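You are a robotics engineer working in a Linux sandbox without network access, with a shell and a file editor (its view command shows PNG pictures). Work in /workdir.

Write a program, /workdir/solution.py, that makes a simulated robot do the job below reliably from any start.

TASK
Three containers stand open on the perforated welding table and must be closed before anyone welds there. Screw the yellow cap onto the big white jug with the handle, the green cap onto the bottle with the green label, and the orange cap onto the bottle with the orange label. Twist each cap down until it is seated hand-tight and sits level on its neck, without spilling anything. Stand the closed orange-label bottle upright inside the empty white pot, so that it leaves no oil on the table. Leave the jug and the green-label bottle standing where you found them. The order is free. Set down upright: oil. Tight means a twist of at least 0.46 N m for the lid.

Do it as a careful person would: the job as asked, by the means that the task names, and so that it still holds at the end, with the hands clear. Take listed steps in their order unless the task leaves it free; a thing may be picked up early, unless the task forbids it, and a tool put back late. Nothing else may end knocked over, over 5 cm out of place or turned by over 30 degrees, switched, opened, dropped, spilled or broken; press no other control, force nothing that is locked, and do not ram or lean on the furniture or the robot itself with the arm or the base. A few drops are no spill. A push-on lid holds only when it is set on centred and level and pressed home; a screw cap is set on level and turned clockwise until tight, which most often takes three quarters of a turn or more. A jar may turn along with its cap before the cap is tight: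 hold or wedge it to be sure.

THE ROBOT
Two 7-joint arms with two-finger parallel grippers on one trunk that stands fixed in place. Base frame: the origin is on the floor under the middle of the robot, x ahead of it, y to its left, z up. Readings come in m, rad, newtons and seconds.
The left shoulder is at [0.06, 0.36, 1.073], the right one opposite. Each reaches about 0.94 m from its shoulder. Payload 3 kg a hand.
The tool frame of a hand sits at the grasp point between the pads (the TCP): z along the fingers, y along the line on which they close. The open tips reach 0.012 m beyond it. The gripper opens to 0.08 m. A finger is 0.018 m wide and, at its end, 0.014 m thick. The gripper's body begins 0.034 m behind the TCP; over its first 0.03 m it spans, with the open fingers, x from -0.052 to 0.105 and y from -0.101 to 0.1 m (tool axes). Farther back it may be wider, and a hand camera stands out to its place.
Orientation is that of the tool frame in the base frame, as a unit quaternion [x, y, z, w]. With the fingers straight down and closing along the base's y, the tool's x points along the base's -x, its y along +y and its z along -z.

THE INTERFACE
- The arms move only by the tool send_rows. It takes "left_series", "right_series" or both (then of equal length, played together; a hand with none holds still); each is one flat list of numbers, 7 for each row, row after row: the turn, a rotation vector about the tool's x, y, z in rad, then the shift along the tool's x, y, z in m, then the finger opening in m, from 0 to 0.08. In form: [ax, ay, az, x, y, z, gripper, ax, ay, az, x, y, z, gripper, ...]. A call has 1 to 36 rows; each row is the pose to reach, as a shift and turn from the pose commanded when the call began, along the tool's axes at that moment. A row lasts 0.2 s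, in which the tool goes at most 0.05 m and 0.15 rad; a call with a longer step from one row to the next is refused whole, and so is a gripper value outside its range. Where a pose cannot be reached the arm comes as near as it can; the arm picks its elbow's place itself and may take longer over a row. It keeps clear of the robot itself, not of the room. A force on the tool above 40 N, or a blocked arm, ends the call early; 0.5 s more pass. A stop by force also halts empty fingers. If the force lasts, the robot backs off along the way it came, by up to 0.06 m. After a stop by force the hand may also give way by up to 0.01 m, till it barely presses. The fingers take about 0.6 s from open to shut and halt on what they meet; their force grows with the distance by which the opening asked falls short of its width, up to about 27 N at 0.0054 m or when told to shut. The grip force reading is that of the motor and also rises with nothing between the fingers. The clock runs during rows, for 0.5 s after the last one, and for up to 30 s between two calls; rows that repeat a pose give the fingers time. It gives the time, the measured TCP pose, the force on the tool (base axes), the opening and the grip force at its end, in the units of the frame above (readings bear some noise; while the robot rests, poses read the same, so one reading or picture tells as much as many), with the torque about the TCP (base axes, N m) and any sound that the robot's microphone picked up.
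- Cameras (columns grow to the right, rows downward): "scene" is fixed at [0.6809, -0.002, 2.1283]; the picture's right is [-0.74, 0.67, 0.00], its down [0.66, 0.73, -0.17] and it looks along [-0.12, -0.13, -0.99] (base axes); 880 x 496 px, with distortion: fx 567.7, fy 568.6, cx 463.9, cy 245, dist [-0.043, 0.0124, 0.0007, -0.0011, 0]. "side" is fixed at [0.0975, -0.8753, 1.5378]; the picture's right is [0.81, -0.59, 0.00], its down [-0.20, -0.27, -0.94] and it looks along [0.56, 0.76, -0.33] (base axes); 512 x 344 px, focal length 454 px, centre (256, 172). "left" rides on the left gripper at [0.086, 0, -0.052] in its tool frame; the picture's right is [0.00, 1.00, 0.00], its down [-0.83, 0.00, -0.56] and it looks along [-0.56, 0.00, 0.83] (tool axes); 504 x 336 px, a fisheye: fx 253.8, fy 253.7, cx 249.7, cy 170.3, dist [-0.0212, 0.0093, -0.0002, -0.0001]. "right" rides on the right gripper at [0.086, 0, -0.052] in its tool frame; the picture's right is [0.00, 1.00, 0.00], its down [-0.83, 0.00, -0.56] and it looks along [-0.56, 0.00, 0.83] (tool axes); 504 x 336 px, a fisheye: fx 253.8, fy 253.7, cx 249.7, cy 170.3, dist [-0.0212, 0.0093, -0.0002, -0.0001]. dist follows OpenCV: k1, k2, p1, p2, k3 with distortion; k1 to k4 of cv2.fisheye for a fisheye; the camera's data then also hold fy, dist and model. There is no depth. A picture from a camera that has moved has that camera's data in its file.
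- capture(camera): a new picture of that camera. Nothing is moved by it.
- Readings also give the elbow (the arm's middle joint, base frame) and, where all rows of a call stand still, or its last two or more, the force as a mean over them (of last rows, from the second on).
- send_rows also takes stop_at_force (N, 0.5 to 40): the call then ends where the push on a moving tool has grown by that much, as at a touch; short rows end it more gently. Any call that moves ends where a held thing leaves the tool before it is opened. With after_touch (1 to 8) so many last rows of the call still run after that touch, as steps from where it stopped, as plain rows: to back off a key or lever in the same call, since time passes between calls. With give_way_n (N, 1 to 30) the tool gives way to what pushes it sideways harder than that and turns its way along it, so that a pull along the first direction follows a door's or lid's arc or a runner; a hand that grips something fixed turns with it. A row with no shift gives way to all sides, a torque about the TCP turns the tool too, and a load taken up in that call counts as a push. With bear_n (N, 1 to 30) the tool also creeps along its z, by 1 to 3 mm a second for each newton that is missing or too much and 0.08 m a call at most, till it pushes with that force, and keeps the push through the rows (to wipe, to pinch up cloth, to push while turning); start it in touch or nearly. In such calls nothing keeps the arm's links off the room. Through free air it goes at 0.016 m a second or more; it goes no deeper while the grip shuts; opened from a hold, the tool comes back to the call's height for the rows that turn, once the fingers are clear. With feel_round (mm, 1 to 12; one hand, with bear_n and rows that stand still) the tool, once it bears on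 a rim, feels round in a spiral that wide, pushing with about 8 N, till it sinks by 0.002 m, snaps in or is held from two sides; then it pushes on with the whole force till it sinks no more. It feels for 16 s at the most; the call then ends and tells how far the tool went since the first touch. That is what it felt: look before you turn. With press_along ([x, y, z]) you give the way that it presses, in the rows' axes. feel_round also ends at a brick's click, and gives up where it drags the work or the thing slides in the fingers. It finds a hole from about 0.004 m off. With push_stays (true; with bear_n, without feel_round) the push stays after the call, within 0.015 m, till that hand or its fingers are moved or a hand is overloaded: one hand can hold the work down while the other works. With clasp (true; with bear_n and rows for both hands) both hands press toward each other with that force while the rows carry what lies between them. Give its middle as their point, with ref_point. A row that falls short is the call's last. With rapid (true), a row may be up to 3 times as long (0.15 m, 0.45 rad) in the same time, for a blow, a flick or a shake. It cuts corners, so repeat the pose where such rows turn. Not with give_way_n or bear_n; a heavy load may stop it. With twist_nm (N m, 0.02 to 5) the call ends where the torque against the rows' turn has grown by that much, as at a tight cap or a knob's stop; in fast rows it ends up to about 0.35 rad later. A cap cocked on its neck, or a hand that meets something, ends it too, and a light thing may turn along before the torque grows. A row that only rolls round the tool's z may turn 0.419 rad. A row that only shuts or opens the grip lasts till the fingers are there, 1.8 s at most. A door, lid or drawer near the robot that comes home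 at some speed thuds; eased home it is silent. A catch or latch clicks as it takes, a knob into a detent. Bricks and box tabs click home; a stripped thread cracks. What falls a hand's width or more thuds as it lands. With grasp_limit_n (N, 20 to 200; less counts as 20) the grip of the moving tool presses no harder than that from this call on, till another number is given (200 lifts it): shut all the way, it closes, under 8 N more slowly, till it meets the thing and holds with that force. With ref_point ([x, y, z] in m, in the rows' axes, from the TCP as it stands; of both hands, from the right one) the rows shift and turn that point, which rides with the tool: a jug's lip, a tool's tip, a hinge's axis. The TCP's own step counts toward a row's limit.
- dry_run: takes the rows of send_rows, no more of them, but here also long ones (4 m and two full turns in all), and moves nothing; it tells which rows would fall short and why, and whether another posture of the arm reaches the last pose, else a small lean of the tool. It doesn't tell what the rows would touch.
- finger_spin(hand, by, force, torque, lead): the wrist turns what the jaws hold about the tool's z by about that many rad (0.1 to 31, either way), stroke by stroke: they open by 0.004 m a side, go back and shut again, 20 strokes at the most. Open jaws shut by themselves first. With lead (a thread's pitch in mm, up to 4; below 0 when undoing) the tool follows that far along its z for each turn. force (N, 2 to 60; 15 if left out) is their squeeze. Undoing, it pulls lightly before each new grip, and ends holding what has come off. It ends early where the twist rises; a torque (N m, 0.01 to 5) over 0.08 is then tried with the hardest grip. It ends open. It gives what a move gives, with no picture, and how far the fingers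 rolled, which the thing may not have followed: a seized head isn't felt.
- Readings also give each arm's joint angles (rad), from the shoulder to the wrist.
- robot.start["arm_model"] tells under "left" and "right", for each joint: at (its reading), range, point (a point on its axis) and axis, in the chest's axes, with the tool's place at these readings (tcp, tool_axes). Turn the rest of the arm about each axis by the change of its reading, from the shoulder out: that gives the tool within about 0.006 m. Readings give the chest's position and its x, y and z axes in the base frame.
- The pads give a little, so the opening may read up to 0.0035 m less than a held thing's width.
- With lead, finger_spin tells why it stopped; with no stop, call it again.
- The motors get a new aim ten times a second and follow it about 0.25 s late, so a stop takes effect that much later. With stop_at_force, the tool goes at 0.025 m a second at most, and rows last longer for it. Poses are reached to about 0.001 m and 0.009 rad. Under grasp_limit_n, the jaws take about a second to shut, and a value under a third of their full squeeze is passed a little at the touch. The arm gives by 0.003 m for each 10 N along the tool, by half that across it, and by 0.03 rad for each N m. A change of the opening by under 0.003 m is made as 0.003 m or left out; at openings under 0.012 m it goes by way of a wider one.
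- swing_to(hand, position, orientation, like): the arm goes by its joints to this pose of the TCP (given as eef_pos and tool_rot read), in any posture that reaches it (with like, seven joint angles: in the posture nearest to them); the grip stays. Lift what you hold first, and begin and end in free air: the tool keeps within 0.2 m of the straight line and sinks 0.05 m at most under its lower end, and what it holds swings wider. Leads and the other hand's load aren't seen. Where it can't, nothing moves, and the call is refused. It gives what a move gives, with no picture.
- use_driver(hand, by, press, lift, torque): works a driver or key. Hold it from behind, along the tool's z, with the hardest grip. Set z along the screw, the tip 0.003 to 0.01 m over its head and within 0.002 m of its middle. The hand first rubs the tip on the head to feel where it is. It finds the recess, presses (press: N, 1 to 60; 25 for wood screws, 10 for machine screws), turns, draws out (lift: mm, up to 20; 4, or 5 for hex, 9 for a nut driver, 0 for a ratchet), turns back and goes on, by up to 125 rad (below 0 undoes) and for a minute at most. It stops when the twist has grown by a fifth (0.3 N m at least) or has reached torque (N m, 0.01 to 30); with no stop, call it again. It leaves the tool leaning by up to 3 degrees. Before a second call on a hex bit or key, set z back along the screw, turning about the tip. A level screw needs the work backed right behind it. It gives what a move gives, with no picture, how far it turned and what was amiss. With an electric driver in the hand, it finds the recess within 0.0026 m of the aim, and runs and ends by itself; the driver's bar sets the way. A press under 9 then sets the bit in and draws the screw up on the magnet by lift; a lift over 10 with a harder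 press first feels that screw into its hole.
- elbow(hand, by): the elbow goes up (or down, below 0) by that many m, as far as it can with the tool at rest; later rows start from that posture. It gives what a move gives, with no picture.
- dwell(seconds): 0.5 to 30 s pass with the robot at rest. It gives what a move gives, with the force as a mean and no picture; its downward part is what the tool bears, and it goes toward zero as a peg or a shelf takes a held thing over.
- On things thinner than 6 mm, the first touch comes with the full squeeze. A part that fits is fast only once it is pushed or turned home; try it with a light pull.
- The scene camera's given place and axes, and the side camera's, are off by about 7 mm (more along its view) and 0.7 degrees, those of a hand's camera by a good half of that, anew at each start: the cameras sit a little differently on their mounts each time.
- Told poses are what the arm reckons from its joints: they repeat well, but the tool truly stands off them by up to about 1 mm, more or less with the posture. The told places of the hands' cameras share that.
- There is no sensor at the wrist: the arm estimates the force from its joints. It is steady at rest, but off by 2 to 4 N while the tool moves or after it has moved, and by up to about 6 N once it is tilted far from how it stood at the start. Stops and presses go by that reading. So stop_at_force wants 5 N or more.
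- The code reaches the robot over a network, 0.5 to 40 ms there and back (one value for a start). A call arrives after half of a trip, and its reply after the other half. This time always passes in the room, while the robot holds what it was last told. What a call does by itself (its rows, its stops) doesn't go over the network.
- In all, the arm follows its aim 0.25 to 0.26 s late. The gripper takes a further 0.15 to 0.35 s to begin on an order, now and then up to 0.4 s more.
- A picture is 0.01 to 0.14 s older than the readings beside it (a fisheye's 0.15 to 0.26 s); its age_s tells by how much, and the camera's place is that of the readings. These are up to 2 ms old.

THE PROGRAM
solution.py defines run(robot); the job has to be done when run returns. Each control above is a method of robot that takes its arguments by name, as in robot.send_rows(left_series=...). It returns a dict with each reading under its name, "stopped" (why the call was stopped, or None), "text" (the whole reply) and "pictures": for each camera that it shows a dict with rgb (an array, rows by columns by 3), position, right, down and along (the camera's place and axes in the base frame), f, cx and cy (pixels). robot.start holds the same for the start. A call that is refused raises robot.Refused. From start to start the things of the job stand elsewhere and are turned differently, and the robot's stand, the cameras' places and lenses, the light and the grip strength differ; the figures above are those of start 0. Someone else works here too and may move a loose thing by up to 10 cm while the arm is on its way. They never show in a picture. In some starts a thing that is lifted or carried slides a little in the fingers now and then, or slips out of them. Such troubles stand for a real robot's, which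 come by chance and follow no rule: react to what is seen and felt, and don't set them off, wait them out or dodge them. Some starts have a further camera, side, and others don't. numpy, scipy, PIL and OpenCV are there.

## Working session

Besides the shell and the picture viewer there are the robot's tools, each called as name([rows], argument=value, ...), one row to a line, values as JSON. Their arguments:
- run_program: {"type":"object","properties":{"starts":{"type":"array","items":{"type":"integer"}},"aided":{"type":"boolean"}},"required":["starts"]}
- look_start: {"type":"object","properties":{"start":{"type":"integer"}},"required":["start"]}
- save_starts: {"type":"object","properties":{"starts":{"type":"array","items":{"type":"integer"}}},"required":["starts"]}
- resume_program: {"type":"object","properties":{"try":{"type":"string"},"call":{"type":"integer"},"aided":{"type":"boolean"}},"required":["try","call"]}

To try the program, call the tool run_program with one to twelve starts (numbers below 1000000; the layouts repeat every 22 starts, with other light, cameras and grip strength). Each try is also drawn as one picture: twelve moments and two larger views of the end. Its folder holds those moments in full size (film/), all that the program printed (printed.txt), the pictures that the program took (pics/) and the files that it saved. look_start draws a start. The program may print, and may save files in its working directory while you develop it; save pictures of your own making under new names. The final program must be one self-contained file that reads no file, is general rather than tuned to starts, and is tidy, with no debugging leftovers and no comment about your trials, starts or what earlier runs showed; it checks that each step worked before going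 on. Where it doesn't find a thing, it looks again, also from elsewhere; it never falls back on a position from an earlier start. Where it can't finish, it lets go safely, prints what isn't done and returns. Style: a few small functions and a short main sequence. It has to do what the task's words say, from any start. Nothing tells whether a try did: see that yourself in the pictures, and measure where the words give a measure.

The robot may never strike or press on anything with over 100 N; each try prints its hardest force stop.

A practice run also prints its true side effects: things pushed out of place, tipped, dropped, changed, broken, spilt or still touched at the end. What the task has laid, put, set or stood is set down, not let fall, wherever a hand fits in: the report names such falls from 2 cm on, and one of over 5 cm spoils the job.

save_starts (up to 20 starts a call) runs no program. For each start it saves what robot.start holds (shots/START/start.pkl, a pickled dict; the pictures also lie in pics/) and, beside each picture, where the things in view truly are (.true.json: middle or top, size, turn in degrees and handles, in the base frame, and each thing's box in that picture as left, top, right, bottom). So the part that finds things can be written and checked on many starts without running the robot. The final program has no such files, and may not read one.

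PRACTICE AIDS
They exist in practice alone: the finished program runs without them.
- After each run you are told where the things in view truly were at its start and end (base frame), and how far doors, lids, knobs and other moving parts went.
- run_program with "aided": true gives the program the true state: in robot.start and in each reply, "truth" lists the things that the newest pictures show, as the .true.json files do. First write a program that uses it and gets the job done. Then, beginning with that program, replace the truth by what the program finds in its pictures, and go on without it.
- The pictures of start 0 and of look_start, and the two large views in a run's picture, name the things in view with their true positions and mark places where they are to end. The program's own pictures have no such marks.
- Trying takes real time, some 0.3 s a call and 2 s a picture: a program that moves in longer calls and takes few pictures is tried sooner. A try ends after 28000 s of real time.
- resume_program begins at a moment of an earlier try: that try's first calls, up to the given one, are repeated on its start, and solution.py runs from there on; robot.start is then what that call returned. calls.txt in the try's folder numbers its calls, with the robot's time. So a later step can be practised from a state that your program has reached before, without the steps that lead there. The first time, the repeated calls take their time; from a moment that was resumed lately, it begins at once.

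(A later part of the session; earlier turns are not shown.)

```bash
cd /workdir/dev && ls -la && cat p1.py
```

```text
total 4120
drwxr-xr-x 2 agent agent    4096 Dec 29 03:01 .
drwxr-xr-x 7 agent agent    4096 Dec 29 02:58 ..
-rw-r--r-- 1 agent agent    3378 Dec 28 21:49 c1.py
-rw-r--r-- 1 agent agent    1802 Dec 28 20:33 cam.py
-rw-r--r-- 1 agent agent    1225 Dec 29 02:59 data.py
-rw-r--r-- 1 agent agent     754 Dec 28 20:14 e1.py
-rw-r--r-- 1 agent agent    1611 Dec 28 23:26 e10.py
-rw-r--r-- 1 agent agent    2036 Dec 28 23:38 e11.py
-rw-r--r-- 1 agent agent    2425 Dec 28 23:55 e12.py
-rw-r--r-- 1 agent agent     769 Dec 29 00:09 e13.py
-rw-r--r-- 1 agent agent     801 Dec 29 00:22 e14.py
-rw-r--r-- 1 agent agent    4880 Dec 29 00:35 e15.py
-rw-r--r-- 1 agent agent    1173 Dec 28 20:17 e2.py
-rw-r--r-- 1 agent agent     950 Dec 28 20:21 e3.py
-rw-r--r-- 1 agent agent    1353 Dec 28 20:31 e4.py
-rw-r--r-- 1 agent agent    1132 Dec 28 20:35 e5.py
-rw-r--r-- 1 agent agent    1191 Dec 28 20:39 e6.py
-rw-r--r-- 1 agent agent    2586 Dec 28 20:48 e7.py
-rw-r--r-- 1 agent agent    1601 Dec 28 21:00 e8.py
-rw-r--r-- 1 agent agent    1898 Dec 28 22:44 e9.py
-rw-r--r-- 1 agent agent     371 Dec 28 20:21 fix.py
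-rw-r--r-- 1 agent agent     598 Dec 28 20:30 kin.py
-rw-r--r-- 1 agent agent    1220 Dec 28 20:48 kin2.py
-rw-r--r-- 1 agent agent    2477 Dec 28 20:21 lib0.py
-rw-r--r-- 1 agent agent 2167585 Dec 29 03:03 m1.png
-rw-r--r-- 1 agent agent 1535591 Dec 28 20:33 m2.png
-rw-r--r-- 1 agent agent     785 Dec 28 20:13 mont.py
-rw-r--r-- 1 agent agent    6040 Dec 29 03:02 mounts.pkl
-rw-r--r-- 1 agent agent     844 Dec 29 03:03 o1.txt
-rw-r--r-- 1 agent agent    2844 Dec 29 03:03 o2.txt
-rw-r--r-- 1 agent agent   15668 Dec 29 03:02 p1.py
-rw-r--r-- 1 agent agent    8367 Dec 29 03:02 p2.py
-rw-r--r-- 1 agent agent    8636 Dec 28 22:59 p3a.py
-rw-r--r-- 1 agent agent  127609 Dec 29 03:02 rec44.pkl
-rw-r--r-- 1 agent agent  130624 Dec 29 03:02 rec55.pkl
-rw-r--r-- 1 agent agent     605 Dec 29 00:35 spy.py
-rw-r--r-- 1 agent agent     742 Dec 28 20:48 t1.py
-rw-r--r-- 1 agent agent    2449 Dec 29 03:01 t10.py
-rw-r--r-- 1 agent agent    1483 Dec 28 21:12 t2.py
-rw-r--r-- 1 agent agent     676 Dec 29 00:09 t3.py
-rw-r--r-- 1 agent agent     764 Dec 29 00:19 t4.py
-rw-r--r-- 1 agent agent     786 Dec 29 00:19 t5.py
-rw-r--r-- 1 agent agent    1800 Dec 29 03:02 t6.py
-rw-r--r-- 1 agent agent     928 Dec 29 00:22 t7.py
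-rw-r--r-- 1 agent agent    1006 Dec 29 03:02 t8.py
-rw-r--r-- 1 agent agent    1006 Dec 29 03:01 t9.py
-rw-r--r-- 1 agent agent     611 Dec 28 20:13 tab.py
-rw-r--r-- 1 agent agent    1686 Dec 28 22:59 tp.py
-rw-r--r-- 1 agent agent     644 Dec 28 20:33 v1.py
-rw-r--r-- 1 agent agent     314 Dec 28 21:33 v2.py
-rw-r--r-- 1 agent agent     722 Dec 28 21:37 v3.py
-rw-r--r-- 1 agent agent     592 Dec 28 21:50 v4.py
-rw-r--r-- 1 agent agent     649 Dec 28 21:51 v5.py
-rw-r--r-- 1 agent agent     275 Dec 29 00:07 v6.py
-rw-r--r-- 1 agent agent     436 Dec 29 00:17 v7.py
-rw-r--r-- 1 agent agent     669 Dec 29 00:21 v8.py
"""Screws the caps onto the jug and the two bottles, and stands the oil bottle in the pot."""
from dataclasses import dataclass
from itertools import product

import cv2
import numpy as np
from scipy.optimize import least_squares
from scipy.spatial import Delaunay
from scipy.spatial.transform import Rotation

TABLE = 0.94          # height of the table top
TRAVEL = 1.29         # height at which the hands cross the table
HOVER = 0.06          # a hand pauses and looks this far above its goal
MARGIN = 0.006        # least planned gap between the robot and a thing
STROKE = 2.6          # turn of the wrist between two grips on a cap
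REST = [0, -0.7, 0, 1.85, 0, 1.85, 0]
UP = np.array([0, 0, 1.0, 0, 0])


class Setback(Exception):
    """A step did not go as it should."""


@dataclass(eq=False)
class Thing:
    """Something that stands upright. Heights count from its base."""
    name: str
    colour: str
    shape: tuple              # its layers: radius, top and, if it is a box, half the flat length and width
    rim: tuple                # radius, lower and upper height of the edge that the cameras measure
    grip: float = None        # height at which the fingers take it from above
    waist: float = None       # height at which a second hand holds it from the side
    cap: 'Thing' = None
    place: np.ndarray = None  # middle of its base
    yaw: float = 0

    @property
    def radius(self):
        radius, _, *flats = self.shape[0]
        return radius + np.linalg.norm(flats)

    @property
    def height(self):
        return self.shape[-1][1]


def job_things():
    small = dict(shape=((0.019, 0.016),), rim=(0.0186, 0, 0.016), grip=0.0155)
    yellow = Thing('yellow cap', 'yellow', ((0.024, 0.022),), (0.023, 0, 0.02), 0.019)
    jug = Thing('jug', None, ((0.015, 0.228, 0.07, 0.044), (0.05, 0.245), (0.024, 0.268)), (0.0205, 0.2553, 0.2553),
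                0.26, cap=yellow)
    oil = Thing('orange-label bottle', 'orange', ((0.036, 0.125), (0.029, 0.145), (0.02, 0.178)),
                (0.0144, 0.178, 0.178), 0.174, 0.078, Thing('orange cap', 'orange', **small))
    coolant = Thing('green-label bottle', 'green', ((0.04, 0.145), (0.032, 0.165), (0.02, 0.198)),
                    (0.0144, 0.198, 0.198), 0.194, 0.098, Thing('green cap', 'green', **small))
    pot = Thing('pot', None, ((0.058, 0.07),), (0.057, 0.07, 0.07))
    return jug, oil, coolant, pot


# ---------------------------------------------------------------- arms
# A pose is (x, y, z, yaw, pitch): the jaws close horizontally, and the fingers point down,
# tilted by pitch toward the heading yaw.

def attitude(pose):
    return Rotation.from_euler('ZY', np.stack([pose[..., 3], np.pi - pose[..., 4]], -1))


def box(*spans):
    """Points that fill a box."""
    return list(product(*(np.linspace(a, b, int((b - a) / 0.03) + 2) for a, b in spans)))


FINGERS = np.array(box((-0.009, 0.009), (-0.045, 0.045), (-0.01, 0.012))
                   + box((-0.011, 0.011), (-0.06, 0.06), (-0.034, -0.012)))
PALM = np.array(box((-0.028, 0.028), (-0.104, 0.104), (-0.12, -0.036))
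                + box((-0.052, 0.112), (-0.016, 0.016), (-0.082, -0.05)))
LINK_RADII = np.array([0.07] * 4 + [0.065] * 7 + [0.06] * 3 + [0.05] * 4)


class Arm:
    def __init__(self, robot, side):
        self.robot, self.side, self.reading = robot, side, robot.start
        self.sign = 1 if side == 'left' else -1
        self.model = {key: np.array(value) for key, value in robot.start['arm_model'][side].items()}
        for key in 'point', 'tcp':
            self.model[key] += robot.start['chest position']
        self.home = np.array([0.36, 0.33 * self.sign, 1.4, -0.35 * self.sign, 0.12])
        self.pose = np.zeros(5)
        self.opening = 0.08
        self.trail = []           # the poses passed since home, to go back by
        self.taken_at = None      # the pose in which the thing in the fingers was taken
        self.note(robot.start, 0)

    def read(self, name):
        return np.array(self.reading[f'{self.side}_{name}'])

    def note(self, reading, near):
        """Keeps a reading and the pose that it tells, with the yaw counted near a given one."""
        self.reading = reading
        _, across, along = Rotation.from_quat(self.read('tool_rot')).as_matrix().T
        yaw = near + (np.arctan2(-across[0], across[1]) - near + np.pi) % (2 * np.pi) - np.pi
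        pitch = np.arctan2(along @ [np.cos(yaw), np.sin(yaw), 0], -along[2])
        self.pose = np.array([*self.read('eef_pos'), yaw, pitch])

    def send(self, rows, near, **options):
        series = np.c_[rows, np.full(len(rows), self.opening)].ravel().tolist()
        self.note(self.robot.send_rows(**{f'{self.side}_series': series}, **options), near)
        return self.reading['stopped']

    def glide(self, goal, pace=0.04, **options):
        """Goes straight to a pose; tells why it stopped, if it did."""
        way = goal - self.pose
        count = int(max(np.linalg.norm(way[:3]) / pace, np.linalg.norm(way[3:]) / 0.13)) + 1
        for poses in np.array_split(np.linspace(self.pose, goal, count + 1)[1:], count // 20 + 1):
            back = Rotation.from_quat(self.read('tool_rot')).inv()
            rows = np.c_[(back * attitude(poses)).as_rotvec(), back.apply(poses[:, :3] - self.pose[:3])]
            if self.send(rows, poses[-1, 3], **options):
                return self.reading['stopped']
        return None

    def move(self, *poses, **options):
        """Goes through poses in free air."""
        for pose in poses:
            stop = self.glide(pose, **options)
            if stop or np.linalg.norm((pose - self.pose)[:3]) > 0.008:
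                raise Setback(f'the {self.side} arm did not get through: {stop}')
            self.trail.append(pose)

    def lower(self, pose):
        """Lowers what the hand holds till it bears; tells how far above the pose that was."""
        self.glide(pose - 0.006 * UP, pace=0.003, stop_at_force=6)
        return self.pose[2] - pose[2]

    def grip(self, opening):
        """Opens or shuts the fingers; tells how far apart they end."""
        self.opening = min(opening, 0.08)
        self.send(np.zeros((1, 6)), self.pose[3])
        return self.read('gripper_width')

    def take(self, width):
        """Shuts the fingers on something that wide."""
        opening = self.opening
        if abs(self.grip(0) - width) > 0.005:
            self.grip(opening)
            raise Setback(f'the {self.side} hand did not get a proper grip')

    def go_home(self):
        self.opening = 0.08
        self.move(self.home)
        if abs(self.read('joint angles')[2]) > 0.3:
            self.note(self.robot.swing_to(hand=self.side, position=self.home[:3].tolist(), like=REST,
                                          orientation=attitude(self.home).as_quat().tolist()), self.home[3])
        self.trail = []

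    def forward(self, q):
        """Tool position and axes, joint points and joint axes for a batch of postures."""
        model, turn, shift, points, axes = self.model, np.eye(3)[None], np.zeros((len(q), 3)), [], []
        for angle, point, axis in zip((q - model['at']).T, model['point'], model['axis']):
            points.append(turn @ point + shift)
            turn = turn @ Rotation.from_rotvec(angle[:, None] * axis).as_matrix()
            axes.append(turn @ axis)
            shift = points[-1] - turn @ point
        return turn @ model['tcp'] + shift, turn @ model['tool_axes'].T, np.stack(points, 1), np.stack(axes, 1)

    def solve(self, poses, q):
        """The postures near q that reach the poses, well within the joints' ranges, and their misses."""
        low, high = self.model['range'].T + [[0.15, 0.15, 0.15, 0.65, 0.15, 0.15, 0.15], [-0.15] * 7]
        for _ in range(4):
            tcp, tool, points, axes = self.forward(q)
            twist = (attitude(poses) * Rotation.from_matrix(tool).inv()).as_rotvec()
            miss = np.hstack([poses[:, :3] - tcp, 0.3 * twist])
            rates = np.concatenate([np.cross(axes, tcp[:, None] - points), 0.3 * axes], 2)
            step = rates @ np.linalg.solve(rates.transpose(0, 2, 1) @ rates + 1e-4 * np.eye(6), miss[..., None])
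            q = np.clip(q + np.clip(step[..., 0], -0.5, 0.5), low, high)
        return q, np.linalg.norm(miss, axis=1)

    def body(self, q):
        """Points of the fingers and of the palm, and the middles of spheres along the links."""
        tcp, tool, points, axes = self.forward(q)
        shoulder, elbow, wrist, across = points[:, 1], points[:, 3], points[:, 5], axes[:, 5]
        links = ([shoulder + t * (elbow - shoulder) for t in np.linspace(0, 1, 4)]
                 + [elbow + t * (wrist - elbow) for t in np.linspace(0.1, 0.85, 7)]
                 + [wrist + t * across for t in (-0.06, 0, 0.06)]
                 + [tcp - t * tool[..., 2] for t in (0.15, 0.18, 0.21, 0.24)])
        fingers, palm = (tcp[:, None] + part @ tool.transpose(0, 2, 1) for part in (FINGERS, PALM))
        return fingers, palm, np.stack(links, 1)

    def within_reach(self, poses):
        """The poses, drawn toward the shoulder as far as the arm's length demands."""
        wrist = poses[:, :3] - 0.207 * attitude(poses).as_matrix()[..., 2] - self.model['point'][0]
        span = np.linalg.norm(wrist[:, :2], axis=1, keepdims=True)
        excess = np.maximum(span - 0.08 - np.sqrt(0.7 ** 2 - wrist[:, 2:] ** 2), 0)
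        return poses - np.pad(wrist[:, :2] * excess / span, ((0, 0), (0, 3)))

    def approach(self, poses, hover=HOVER):
        """The waypoints down to the poses: at travelling height, hovering, there."""
        above = poses + hover * UP
        gate = above + np.maximum(TRAVEL - above[:, 2:3], 0) * UP
        return [self.within_reach(gate), self.within_reach(above), poses]


# ---------------------------------------------------------------- planning

def gap(points, things, radii=0):
    """Least distance from each set of points to the things."""
    least = np.ones(points.shape[:-1])
    for thing in things:
        x, y, z = np.moveaxis((points - thing.place) @ Rotation.from_euler('z', thing.yaw).as_matrix(), -1, 0)
        for radius, top, *flats in thing.shape:
            length, width = flats or (0, 0)
            out = np.sqrt(np.maximum(abs(x) - length, 0) ** 2 + np.maximum(abs(y) - width, 0) ** 2)
            least = np.minimum(least, np.sqrt(np.maximum(out - radius, 0) ** 2 + np.maximum(z - top, 0) ** 2))
    return (least - radii).min(-1)


@dataclass
class Plan:
    arm: Arm
    path: np.ndarray
    posture: np.ndarray
    merit: float


def best_plan(arm, waypoints, things, cost=0, beside=None):
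    """Of several ways from home, the one with the most room for its cost; None if none is free."""
    paths = np.stack([np.tile(arm.home, (len(waypoints[0]), 1)), *waypoints], 1)
    q = np.tile(arm.solve(arm.home[None], np.array([REST], float))[0], (len(paths), 1))
    room, cost = np.full(len(paths), 0.03), cost + np.zeros(len(paths))
    for leg, t in product(range(len(waypoints)), np.linspace(0, 1, 6)[1:]):
        q, miss = arm.solve(paths[:, leg] * (1 - t) + paths[:, leg + 1] * t, q)
        fingers, palm, links = arm.body(q)
        room = np.min([room, gap(np.hstack([fingers, palm]), things), palm[..., 2].min(1) - TABLE,
                       gap(links, things, LINK_RADII), (links[..., 2] - LINK_RADII).min(1) - TABLE], 0)
        if beside:
            apart = np.linalg.norm(links[:, :, None] - beside.arm.body(beside.posture[None])[2], axis=-1)
            room = np.minimum(room, (apart - LINK_RADII - LINK_RADII[:, None]).min((1, 2)) - 0.02)
        free = (miss < 0.001) & (room > MARGIN)
        paths, q, room, cost = paths[free], q[free], room[free], cost[free]
        if not free.any():
            return None
    merit = room - cost - 0.002 * np.square(q - REST).sum(1)
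    best = merit.argmax()
    return Plan(arm, paths[best, 1:], q[best], merit[best])


def best_of(plans):
    return max(filter(None, plans), key=lambda plan: plan.merit, default=None)


def poses_at(point, yaws, pitches):
    return np.array([[*point, yaw, pitch] for yaw, pitch in product(np.radians(yaws), np.radians(pitches))])


def route(thing, goal, lift, things):
    """Three places through which a thing passes the others, as low and as straight as may be."""
    turn = np.linspace(0, 2 * np.pi, 12)
    base = thing.radius * np.stack([np.cos(turn), np.sin(turn), 0 * turn], 1)
    ends = np.array([thing.place, goal])
    vias = sorted(ends.mean(0) + box((-0.18, 0.18), (-0.12, 0.12), (0, 0)),
                  key=lambda via: np.linalg.norm(ends - via, axis=1).sum() + 0.1 * np.linalg.norm(ends.mean(0) - via))
    for extra, room in product((0, 0.15) if lift > 0.01 else (0,), (0.03, 0.015)):
        for via in vias:
            places = np.array([ends[0], via, ends[1]])
            places[:, 2] = ends[:, 2].max() + lift + extra
            if gap(np.linspace(places[:2], places[1:], 20).reshape(-1, 1, 3) + base, things).min() > room:
                return places
    return None


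def plan_carry(arms, thing, goal, lift, things):
    """Plans to take a thing from above, shift it without turning it, and let go."""
    places = route(thing, goal, lift, things)
    if places is None:
        return None
    take = poses_at(thing.place + [0, 0, thing.grip], range(-180, 181, 10), (-24, -12, 0, 12, 24, 36))
    up, via, over, put = (take + [*(place - thing.place), 0, 0] for place in (*places, goal))
    return best_of(best_plan(arm, [*arm.approach(take), up, via, over, *arm.approach(put + 0.02 * UP, 0.04)[::-1]],
                             things, 0.04 * np.abs(take[:, 4])) for arm in arms)


def plan_hold(arm, bottle, place, things):
    """Plans to come down round a bottle with level fingers, the camera over the hand."""
    poses = poses_at(place + [0, 0, bottle.waist], range(-315, 316, 15), [-90])
    poses[:, :3] -= 0.007 * attitude(poses).as_matrix()[..., 2]
    return best_plan(arm, arm.approach(poses, 0.17), things)


def plan_twist(arm, vessel, place, things, beside=None):
    """Plans to take the cap on a vessel from straight above and turn it by a stroke."""
    poses = poses_at(place + [0, 0, vessel.height + 0.005], range(-90, 181, 15), [0])
    return best_plan(arm, [*arm.approach(poses), poses - [0, 0, 0, STROKE, 0]], things, beside=beside)


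def plan_closing(arms, vessel, place, things):
    """The plans of the hand that turns the cap and, for a bottle, of the hand that holds it."""
    pairs = []
    for turner, holder in arms, arms[::-1]:
        twist, hold = plan_twist(turner, vessel, place, things), None
        if twist and vessel.waist:
            hold = plan_hold(holder, vessel, place, things)
            twist = hold and plan_twist(turner, vessel, place, things, hold)
        if twist:
            pairs.append((twist, hold))
    return max(pairs, key=lambda pair: sum(plan.merit for plan in pair if plan), default=None)


def work_spot(arms, vessel, things, floor):
    """The nearest place at which a vessel can be closed; floor tells where the table is known to be bare."""
    if plan_closing(arms, vessel, vessel.place, things):
        return vessel.place
    for far, angle in product(np.arange(0.03, 0.22, 0.03), np.radians(range(0, 360, 20))):
        spot = vessel.place + [far * np.cos(angle), far * np.sin(angle), 0]
        if (floor.find_simplex(spot[:2]) >= 0 and gap(spot[None], things, vessel.radius) > 0.03
                and plan_closing(arms, vessel, spot, things)
                and plan_carry(arms, vessel, spot, 0.008, things)):
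            return spot
    raise Setback(f'there is no place within reach to close the {vessel.name}')
```

```bash
cd /workdir/dev && cat p2.py && cat t6.py && cat data.py
```

```text
# ---------------------------------------------------------------- seeing

HUES = {'green': (165, 28), 'orange': (26, 13), 'yellow': (52, 17)}


class View:
    """A picture, as maps of darkness and of each colour, and the camera that took it."""

    def __init__(self, picture, mount):
        self.lens, self.mount = picture, mount
        self.told = np.array(picture['position']), np.array([picture[axis] for axis in ('right', 'down', 'along')]).T
        rgb = picture['rgb'].astype(np.float32)
        light = rgb.mean(2)
        grey = (light > 60) & (light < 235) & (np.ptp(rgb, axis=2) < 0.3 * light)
        rgb /= np.median(rgb[grey] / light[grey, None], axis=0)
        hue, saturation, value = cv2.split(cv2.cvtColor(rgb, cv2.COLOR_RGB2HSV))
        vivid = np.clip((saturation - 0.08) / 0.25, 0, 1) * np.clip(value / 20 - 1, 0, 1)
        self.colours = {name: vivid * np.clip((width - abs(hue - mid)) / 5, 0, 1) for name, (mid, width) in HUES.items()}
        self.rgb, self.dark = rgb, -np.log(light + 15)
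        self.clear = np.zeros_like(light)
        self.clear[4:-4, 4:-4] = 1
        if picture['model'] == 'fisheye':
            rows, columns = np.indices(light.shape)
            aside = abs(columns - picture['cx'])
            self.clear[(np.hypot(aside, rows - picture['cy']) > 265) | (rows > 232) & (aside > 65) & (aside < rows - 80)] = 0

    @property
    def camera(self):
        """Its place and axes, corrected for the way in which it sits on its mount."""
        eye, axes = self.told
        return eye + axes @ self.mount[:3], axes @ Rotation.from_rotvec(self.mount[3:]).as_matrix()

    def pixels(self, points):
        (eye, axes), lens, k = self.camera, self.lens, self.lens['dist']
        x, y, z = np.moveaxis((points - eye) @ axes, -1, 0)
        aside = np.hypot(x, y) + 1e-9
        if lens['model'] == 'fisheye':
            angle = np.arctan2(aside, z)
            scale = angle * np.polyval([*k[::-1], 1], angle ** 2) / aside
        else:
            scale = np.polyval([k[1], k[0], 1], (aside / z) ** 2) / z
        return np.stack([x * scale * lens['f'] + lens['cx'], y * scale * lens['fy'] + lens['cy']], -1).astype(np.float32)

    def sample(self, image, points):
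        return cv2.remap(image, self.pixels(points), None, cv2.INTER_LINEAR, borderMode=cv2.BORDER_REPLICATE)


def band(inner, outer, step):
    """A kernel that averages over a ring, and the direction of each of its cells."""
    cells = np.arange(-int(outer / step) - 1, int(outer / step) + 2)
    spots = cells[:, None] + 1j * cells
    kernel = np.clip(abs(spots) - inner / step + 1, 0, 1) * np.clip(outer / step - abs(spots) + 1, 0, 1)
    return kernel / kernel.sum(), np.angle(spots)


def evidence(view, thing, places):
    """For a grid of places, how much the view speaks for each of the thing's marks there."""
    step, (radius, low, high) = places[1, 0, 0] - places[0, 0, 0], thing.rim

    def plane(image, height):
        return view.sample(image, places + [0, 0, height]).astype(float)

    def mean(image, inner, outer):
        return cv2.filter2D(image, -1, band(inner, outer, step)[0])

    def circle(image, order, noise):
        slope = -(cv2.Sobel(image, -1, 0, 1) + 1j * cv2.Sobel(image, -1, 1, 0)) / 8
        slope = (slope / np.hypot(abs(slope), noise * step)) ** order
        kernel, angle = band(radius, radius, step)
        return (cv2.filter2D(slope.real, -1, kernel * np.cos(order * angle))
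                + cv2.filter2D(slope.imag, -1, kernel * np.sin(order * angle)))

    if low < high:
        colour = plane(view.colours[thing.colour], 0.6 * high)
        return [mean(colour, 0, 0.8 * radius) - 1.5 * mean(colour, 1.5 * radius, 2 * radius)]
    dark = plane(view.dark, high)
    if not thing.cap:
        return [circle(dark, 2, 5)]
    if not thing.colour:
        body = np.clip(plane(view.dark, 0.2) - np.median(view.dark), -0.3, 0.3)
        return [circle(dark, 1, 15), np.minimum(mean(dark, 0, 0.8 * radius) - mean(dark, 1.2 * radius, 2 * radius), 0.6), 0.2 - mean(body, 0.03, 0.055)]
    collar = plane(view.colours[thing.colour], high - 0.016)
    return [circle(dark, 1, 15), mean(collar, 0.016, 0.018) - mean(collar, 0.026, 0.03)]


def search(views, thing, middle, reach, step):
    """The place within reach of a middle at which the views show the thing best, and how well."""
    edge = int(0.06 / step)
    xs, ys = (step * np.arange(-int(far / step) - edge, int(far / step) + edge + 1) for far in np.broadcast_to(reach, 2))
    places = middle + np.dstack(np.broadcast_arrays(xs[:, None], ys, 0))
    tops, marks, weights = places + [0, 0, thing.rim[2]], 0, 0.1
    for view in views:
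        rays = view.camera[0] - tops
        weight = view.sample(view.clear, tops) * rays[..., 2] ** 2 / np.square(rays).sum(-1)
        marks += weight * np.array(evidence(view, thing, places))
        weights += weight
    score = cv2.GaussianBlur(np.maximum(marks / weights, 0).prod(0) ** (1 / len(marks)), (0, 0), 0.7)
    score, places = score[edge:-edge, edge:-edge], places[edge:-edge, edge:-edge]
    search.last = score, places
    return places.reshape(-1, 3)[score.argmax()], score.max()


def trace(view, thing, place):
    """Fits the thing's outline to the edges near it; gives the place and the share of the outline that is met."""
    radius, low, high = thing.rim
    angles = np.linspace(0, 2 * np.pi, 60, endpoint=False)
    outward = np.stack([np.cos(angles), np.sin(angles), 0 * angles], 1)
    terms = np.c_[outward[:, :2], np.ones(60)]
    pixel = np.linalg.norm(view.camera[0] - place - [0, 0, high]) / view.lens['f']
    for reach in 0.004, 0.002, 0.001:
        offsets = np.arange(-reach - 1.5 * pixel, reach + 1.5 * pixel, pixel / 8)
        points = place + outward[:, None] * (radius + offsets[:, None])
        points[..., 2] += np.where(outward @ (view.camera[0] - place) > radius, low, high)[:, None]
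        rise = np.gradient(cv2.GaussianBlur(view.sample(view.rgb, points), (0, 0), 4, sigmaY=0.5), axis=1)
        edge = np.linalg.norm(rise, axis=2)
        if low < high:
            inside, outside = (view.sample(view.colours[thing.colour], points + side * 2 * pixel * outward[:, None]) for side in (-1, 1))
            edge *= np.clip(2 * (inside - outside), 0, 1)
        elif thing.cap:
            edge *= rise.sum(2) > 0
        found = offsets[edge.argmax(1)]
        strength = np.clip(edge.max(1) / (np.median(edge.max(1)) + 0.1), 0, 1) * (abs(found) < offsets[-2])
        fit = least_squares(lambda p: strength * (terms @ p - found) / pixel, np.zeros(3), loss='cauchy', f_scale=0.5)
        place, radius = place + [*fit.x[:2], 0], radius + fit.x[2]
    trace.last = radius, points[np.arange(60), edge.argmax(1)]
    return place, np.mean((abs(terms @ fit.x - found) < 0.7 * pixel) * strength) * (abs(radius - thing.rim[0]) < 0.001 + pixel)


def calibrate(sightings):
    """Corrects the cameras' mounts, so that the lines of sight to each place meet."""
    mounts = {id(view.mount): view.mount for view, *_ in sightings}
    spots = list(dict.fromkeys(spot for _, spot, *_ in sightings))
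    rows, wanted = [], []
    for view, spot, height, line in sightings:
        (eye, axes), far = view.told, np.linalg.norm(line)
        across = (np.eye(3) - np.outer(line, line) / far ** 2) / np.hypot(0.0003, 0.2 * far / view.lens['f'])
        row = np.zeros((3, 6 * len(mounts) + 2 * len(spots)))
        row[:, 6 * list(mounts).index(id(view.mount)):][:, :6] = across @ np.c_[-np.eye(3), np.cross(np.eye(3), line)]
        row[:, 6 * len(mounts) + 2 * spots.index(spot):][:, :2] = across @ axes.T[:, :2]
        rows.append(row)
        wanted.append(across @ axes.T @ (eye - [0, 0, height]))
    rows, wanted, trust = np.array(rows), np.array(wanted), np.ones(len(rows))
    prior = np.diag(np.r_[np.tile([0.005] * 3 + [0.008] * 3, len(mounts)), np.full(2 * len(spots), 100)] ** -2)
    for _ in range(6):
        best = np.linalg.solve(np.einsum('n,nij,nik', trust, rows, rows) + prior, np.einsum('n,nij,ni', trust, rows, wanted))
        trust = 1 / (1 + np.square(rows @ best - wanted).sum(1) / 4)
    calibrate.last = np.sqrt(np.square(rows @ best - wanted).sum(1))
    for mount, values in zip(mounts.values(), best[:6 * len(mounts)].reshape(-1, 6)):
        mount[:] = values
    return dict(zip(spots, best[6 * len(mounts):].reshape(-1, 2)))
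import data,sys,time,pickle
exec(open('p1.py').read()+open('p2.py').read())
def survey(D,verbose=False):
    T=D['T']; mounts={k:np.zeros(6) for k in('left','right','scene')}
    V=[View(l['pic'],mounts[l['cam']]) for l in D['log'][:9]]
    jug,oil,cool,pot=job_things(); out=''; S=[]; rad={}
    things=jug.cap,oil.cap,cool.cap,pot,oil,cool,jug
    for th in things:
        p,m=search(V,th,np.array([0.62,-0.07,TABLE]),(0.32,0.66),0.003); sc,P=search.last
        d=np.linalg.norm(P[...,:2]-T[th.name],axis=-1); n=0
        for i,v in enumerate(V):
            top=p+[0,0,th.height]; ray=v.camera[0]-top
            if not v.sample(v.clear,top[None,None])[0,0] or ray[2]<0.55*np.linalg.norm(ray): continue
            q,e=search([v],th,p,0.03 if not v.mount.any() else 0.008,0.002)
            q,share=trace(v,th,q)
            if verbose: print('   ',th.name,i,np.round((q[:2]-T[th.name])*1000,1),'%.2f %.2f r %.1f'%(e,share,trace.last[0]*1000))
            if share>0.5 and np.linalg.norm(q-p)<0.035:
                h=q[2]+np.mean(th.rim[1:]); eye,axes=v.camera
                S.append((v,th,h,axes.T@([*q[:2],h]-eye))); n+=1; rad.setdefault(th.name,[]).append(trace.last[0])
        if th in (cool.cap,pot,oil,cool,jug): pl=calibrate(S)
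        out+=f' | {m:.2f} {sc[d>0.05].max():.2f} {n}'
    for th in things: th.place=np.array([*pl.setdefault(th,np.zeros(2)),TABLE])
    out+='\n     '+' '.join('%5.1f %5.1f |'%tuple((pl[th]-T[th.name])*1000) for th in things)+' res %.1f %.1f'%(np.median(calibrate.last),calibrate.last.max())+' r '+' '.join('%.1f'%(np.median(r)*1000) for r in rad.values())
    return out,mounts,S,things,V
if __name__=='__main__':
  for s in map(int,sys.argv[2:]):
    t0=time.time(); print(s,survey(data.load(s),sys.argv[1]=='v')[0],f'{time.time()-t0:.1f}',flush=True)
import pickle,glob,numpy as np
def load(s):
    f=[f for f in glob.glob(f'/workdir/runs/01[0-2]_start{s}/log.pkl')+sorted(glob.glob(f'/workdir/runs/02[0134]_start{s}/log.pkl'))][0] if isinstance(s,int) else s
    D=pickle.load(open(f,'rb')); T={}
    lids=set()
    for tr in [D['start']['truth']]+[l['truth'] for l in D['log'][:9]]:
        for t in tr or []:
            if t['name']=='lid': lids.add(tuple(t['centre']))
            elif t['name']=='grease remover jug': T['jug']=np.array(t['centre'][:2]); T['jugyaw']=np.radians(t['yaw'])
            elif t['name'].startswith('coolant'): T['green-label bottle']=np.array(t['centre'][:2])
            elif t['name'].startswith('gear'): T['orange-label bottle']=np.array(t['centre'][:2])
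            elif t['name']=='drip pot': T['pot']=np.array(t.get('centre',t.get('top'))[:2])
    lids=sorted(lids,key=lambda c:c[1])
    y=[l for l in lids if l[2]>0.95]
    if y: g=np.array(y[0][:2])+[0.01,0.24]
    elif lids: g=np.array(lids[-1][:2])
    else: g=load(s%22)['T']['green cap']
    if isinstance(s,int) and s>=22: g=load(s%22)['T']['green cap']
    T['green cap']=g; T['orange cap']=g-[0,0.12]; T['yellow cap']=g-[0.01,0.24]
    D['T']=T; D['nl']=len(lids)
    return D
```

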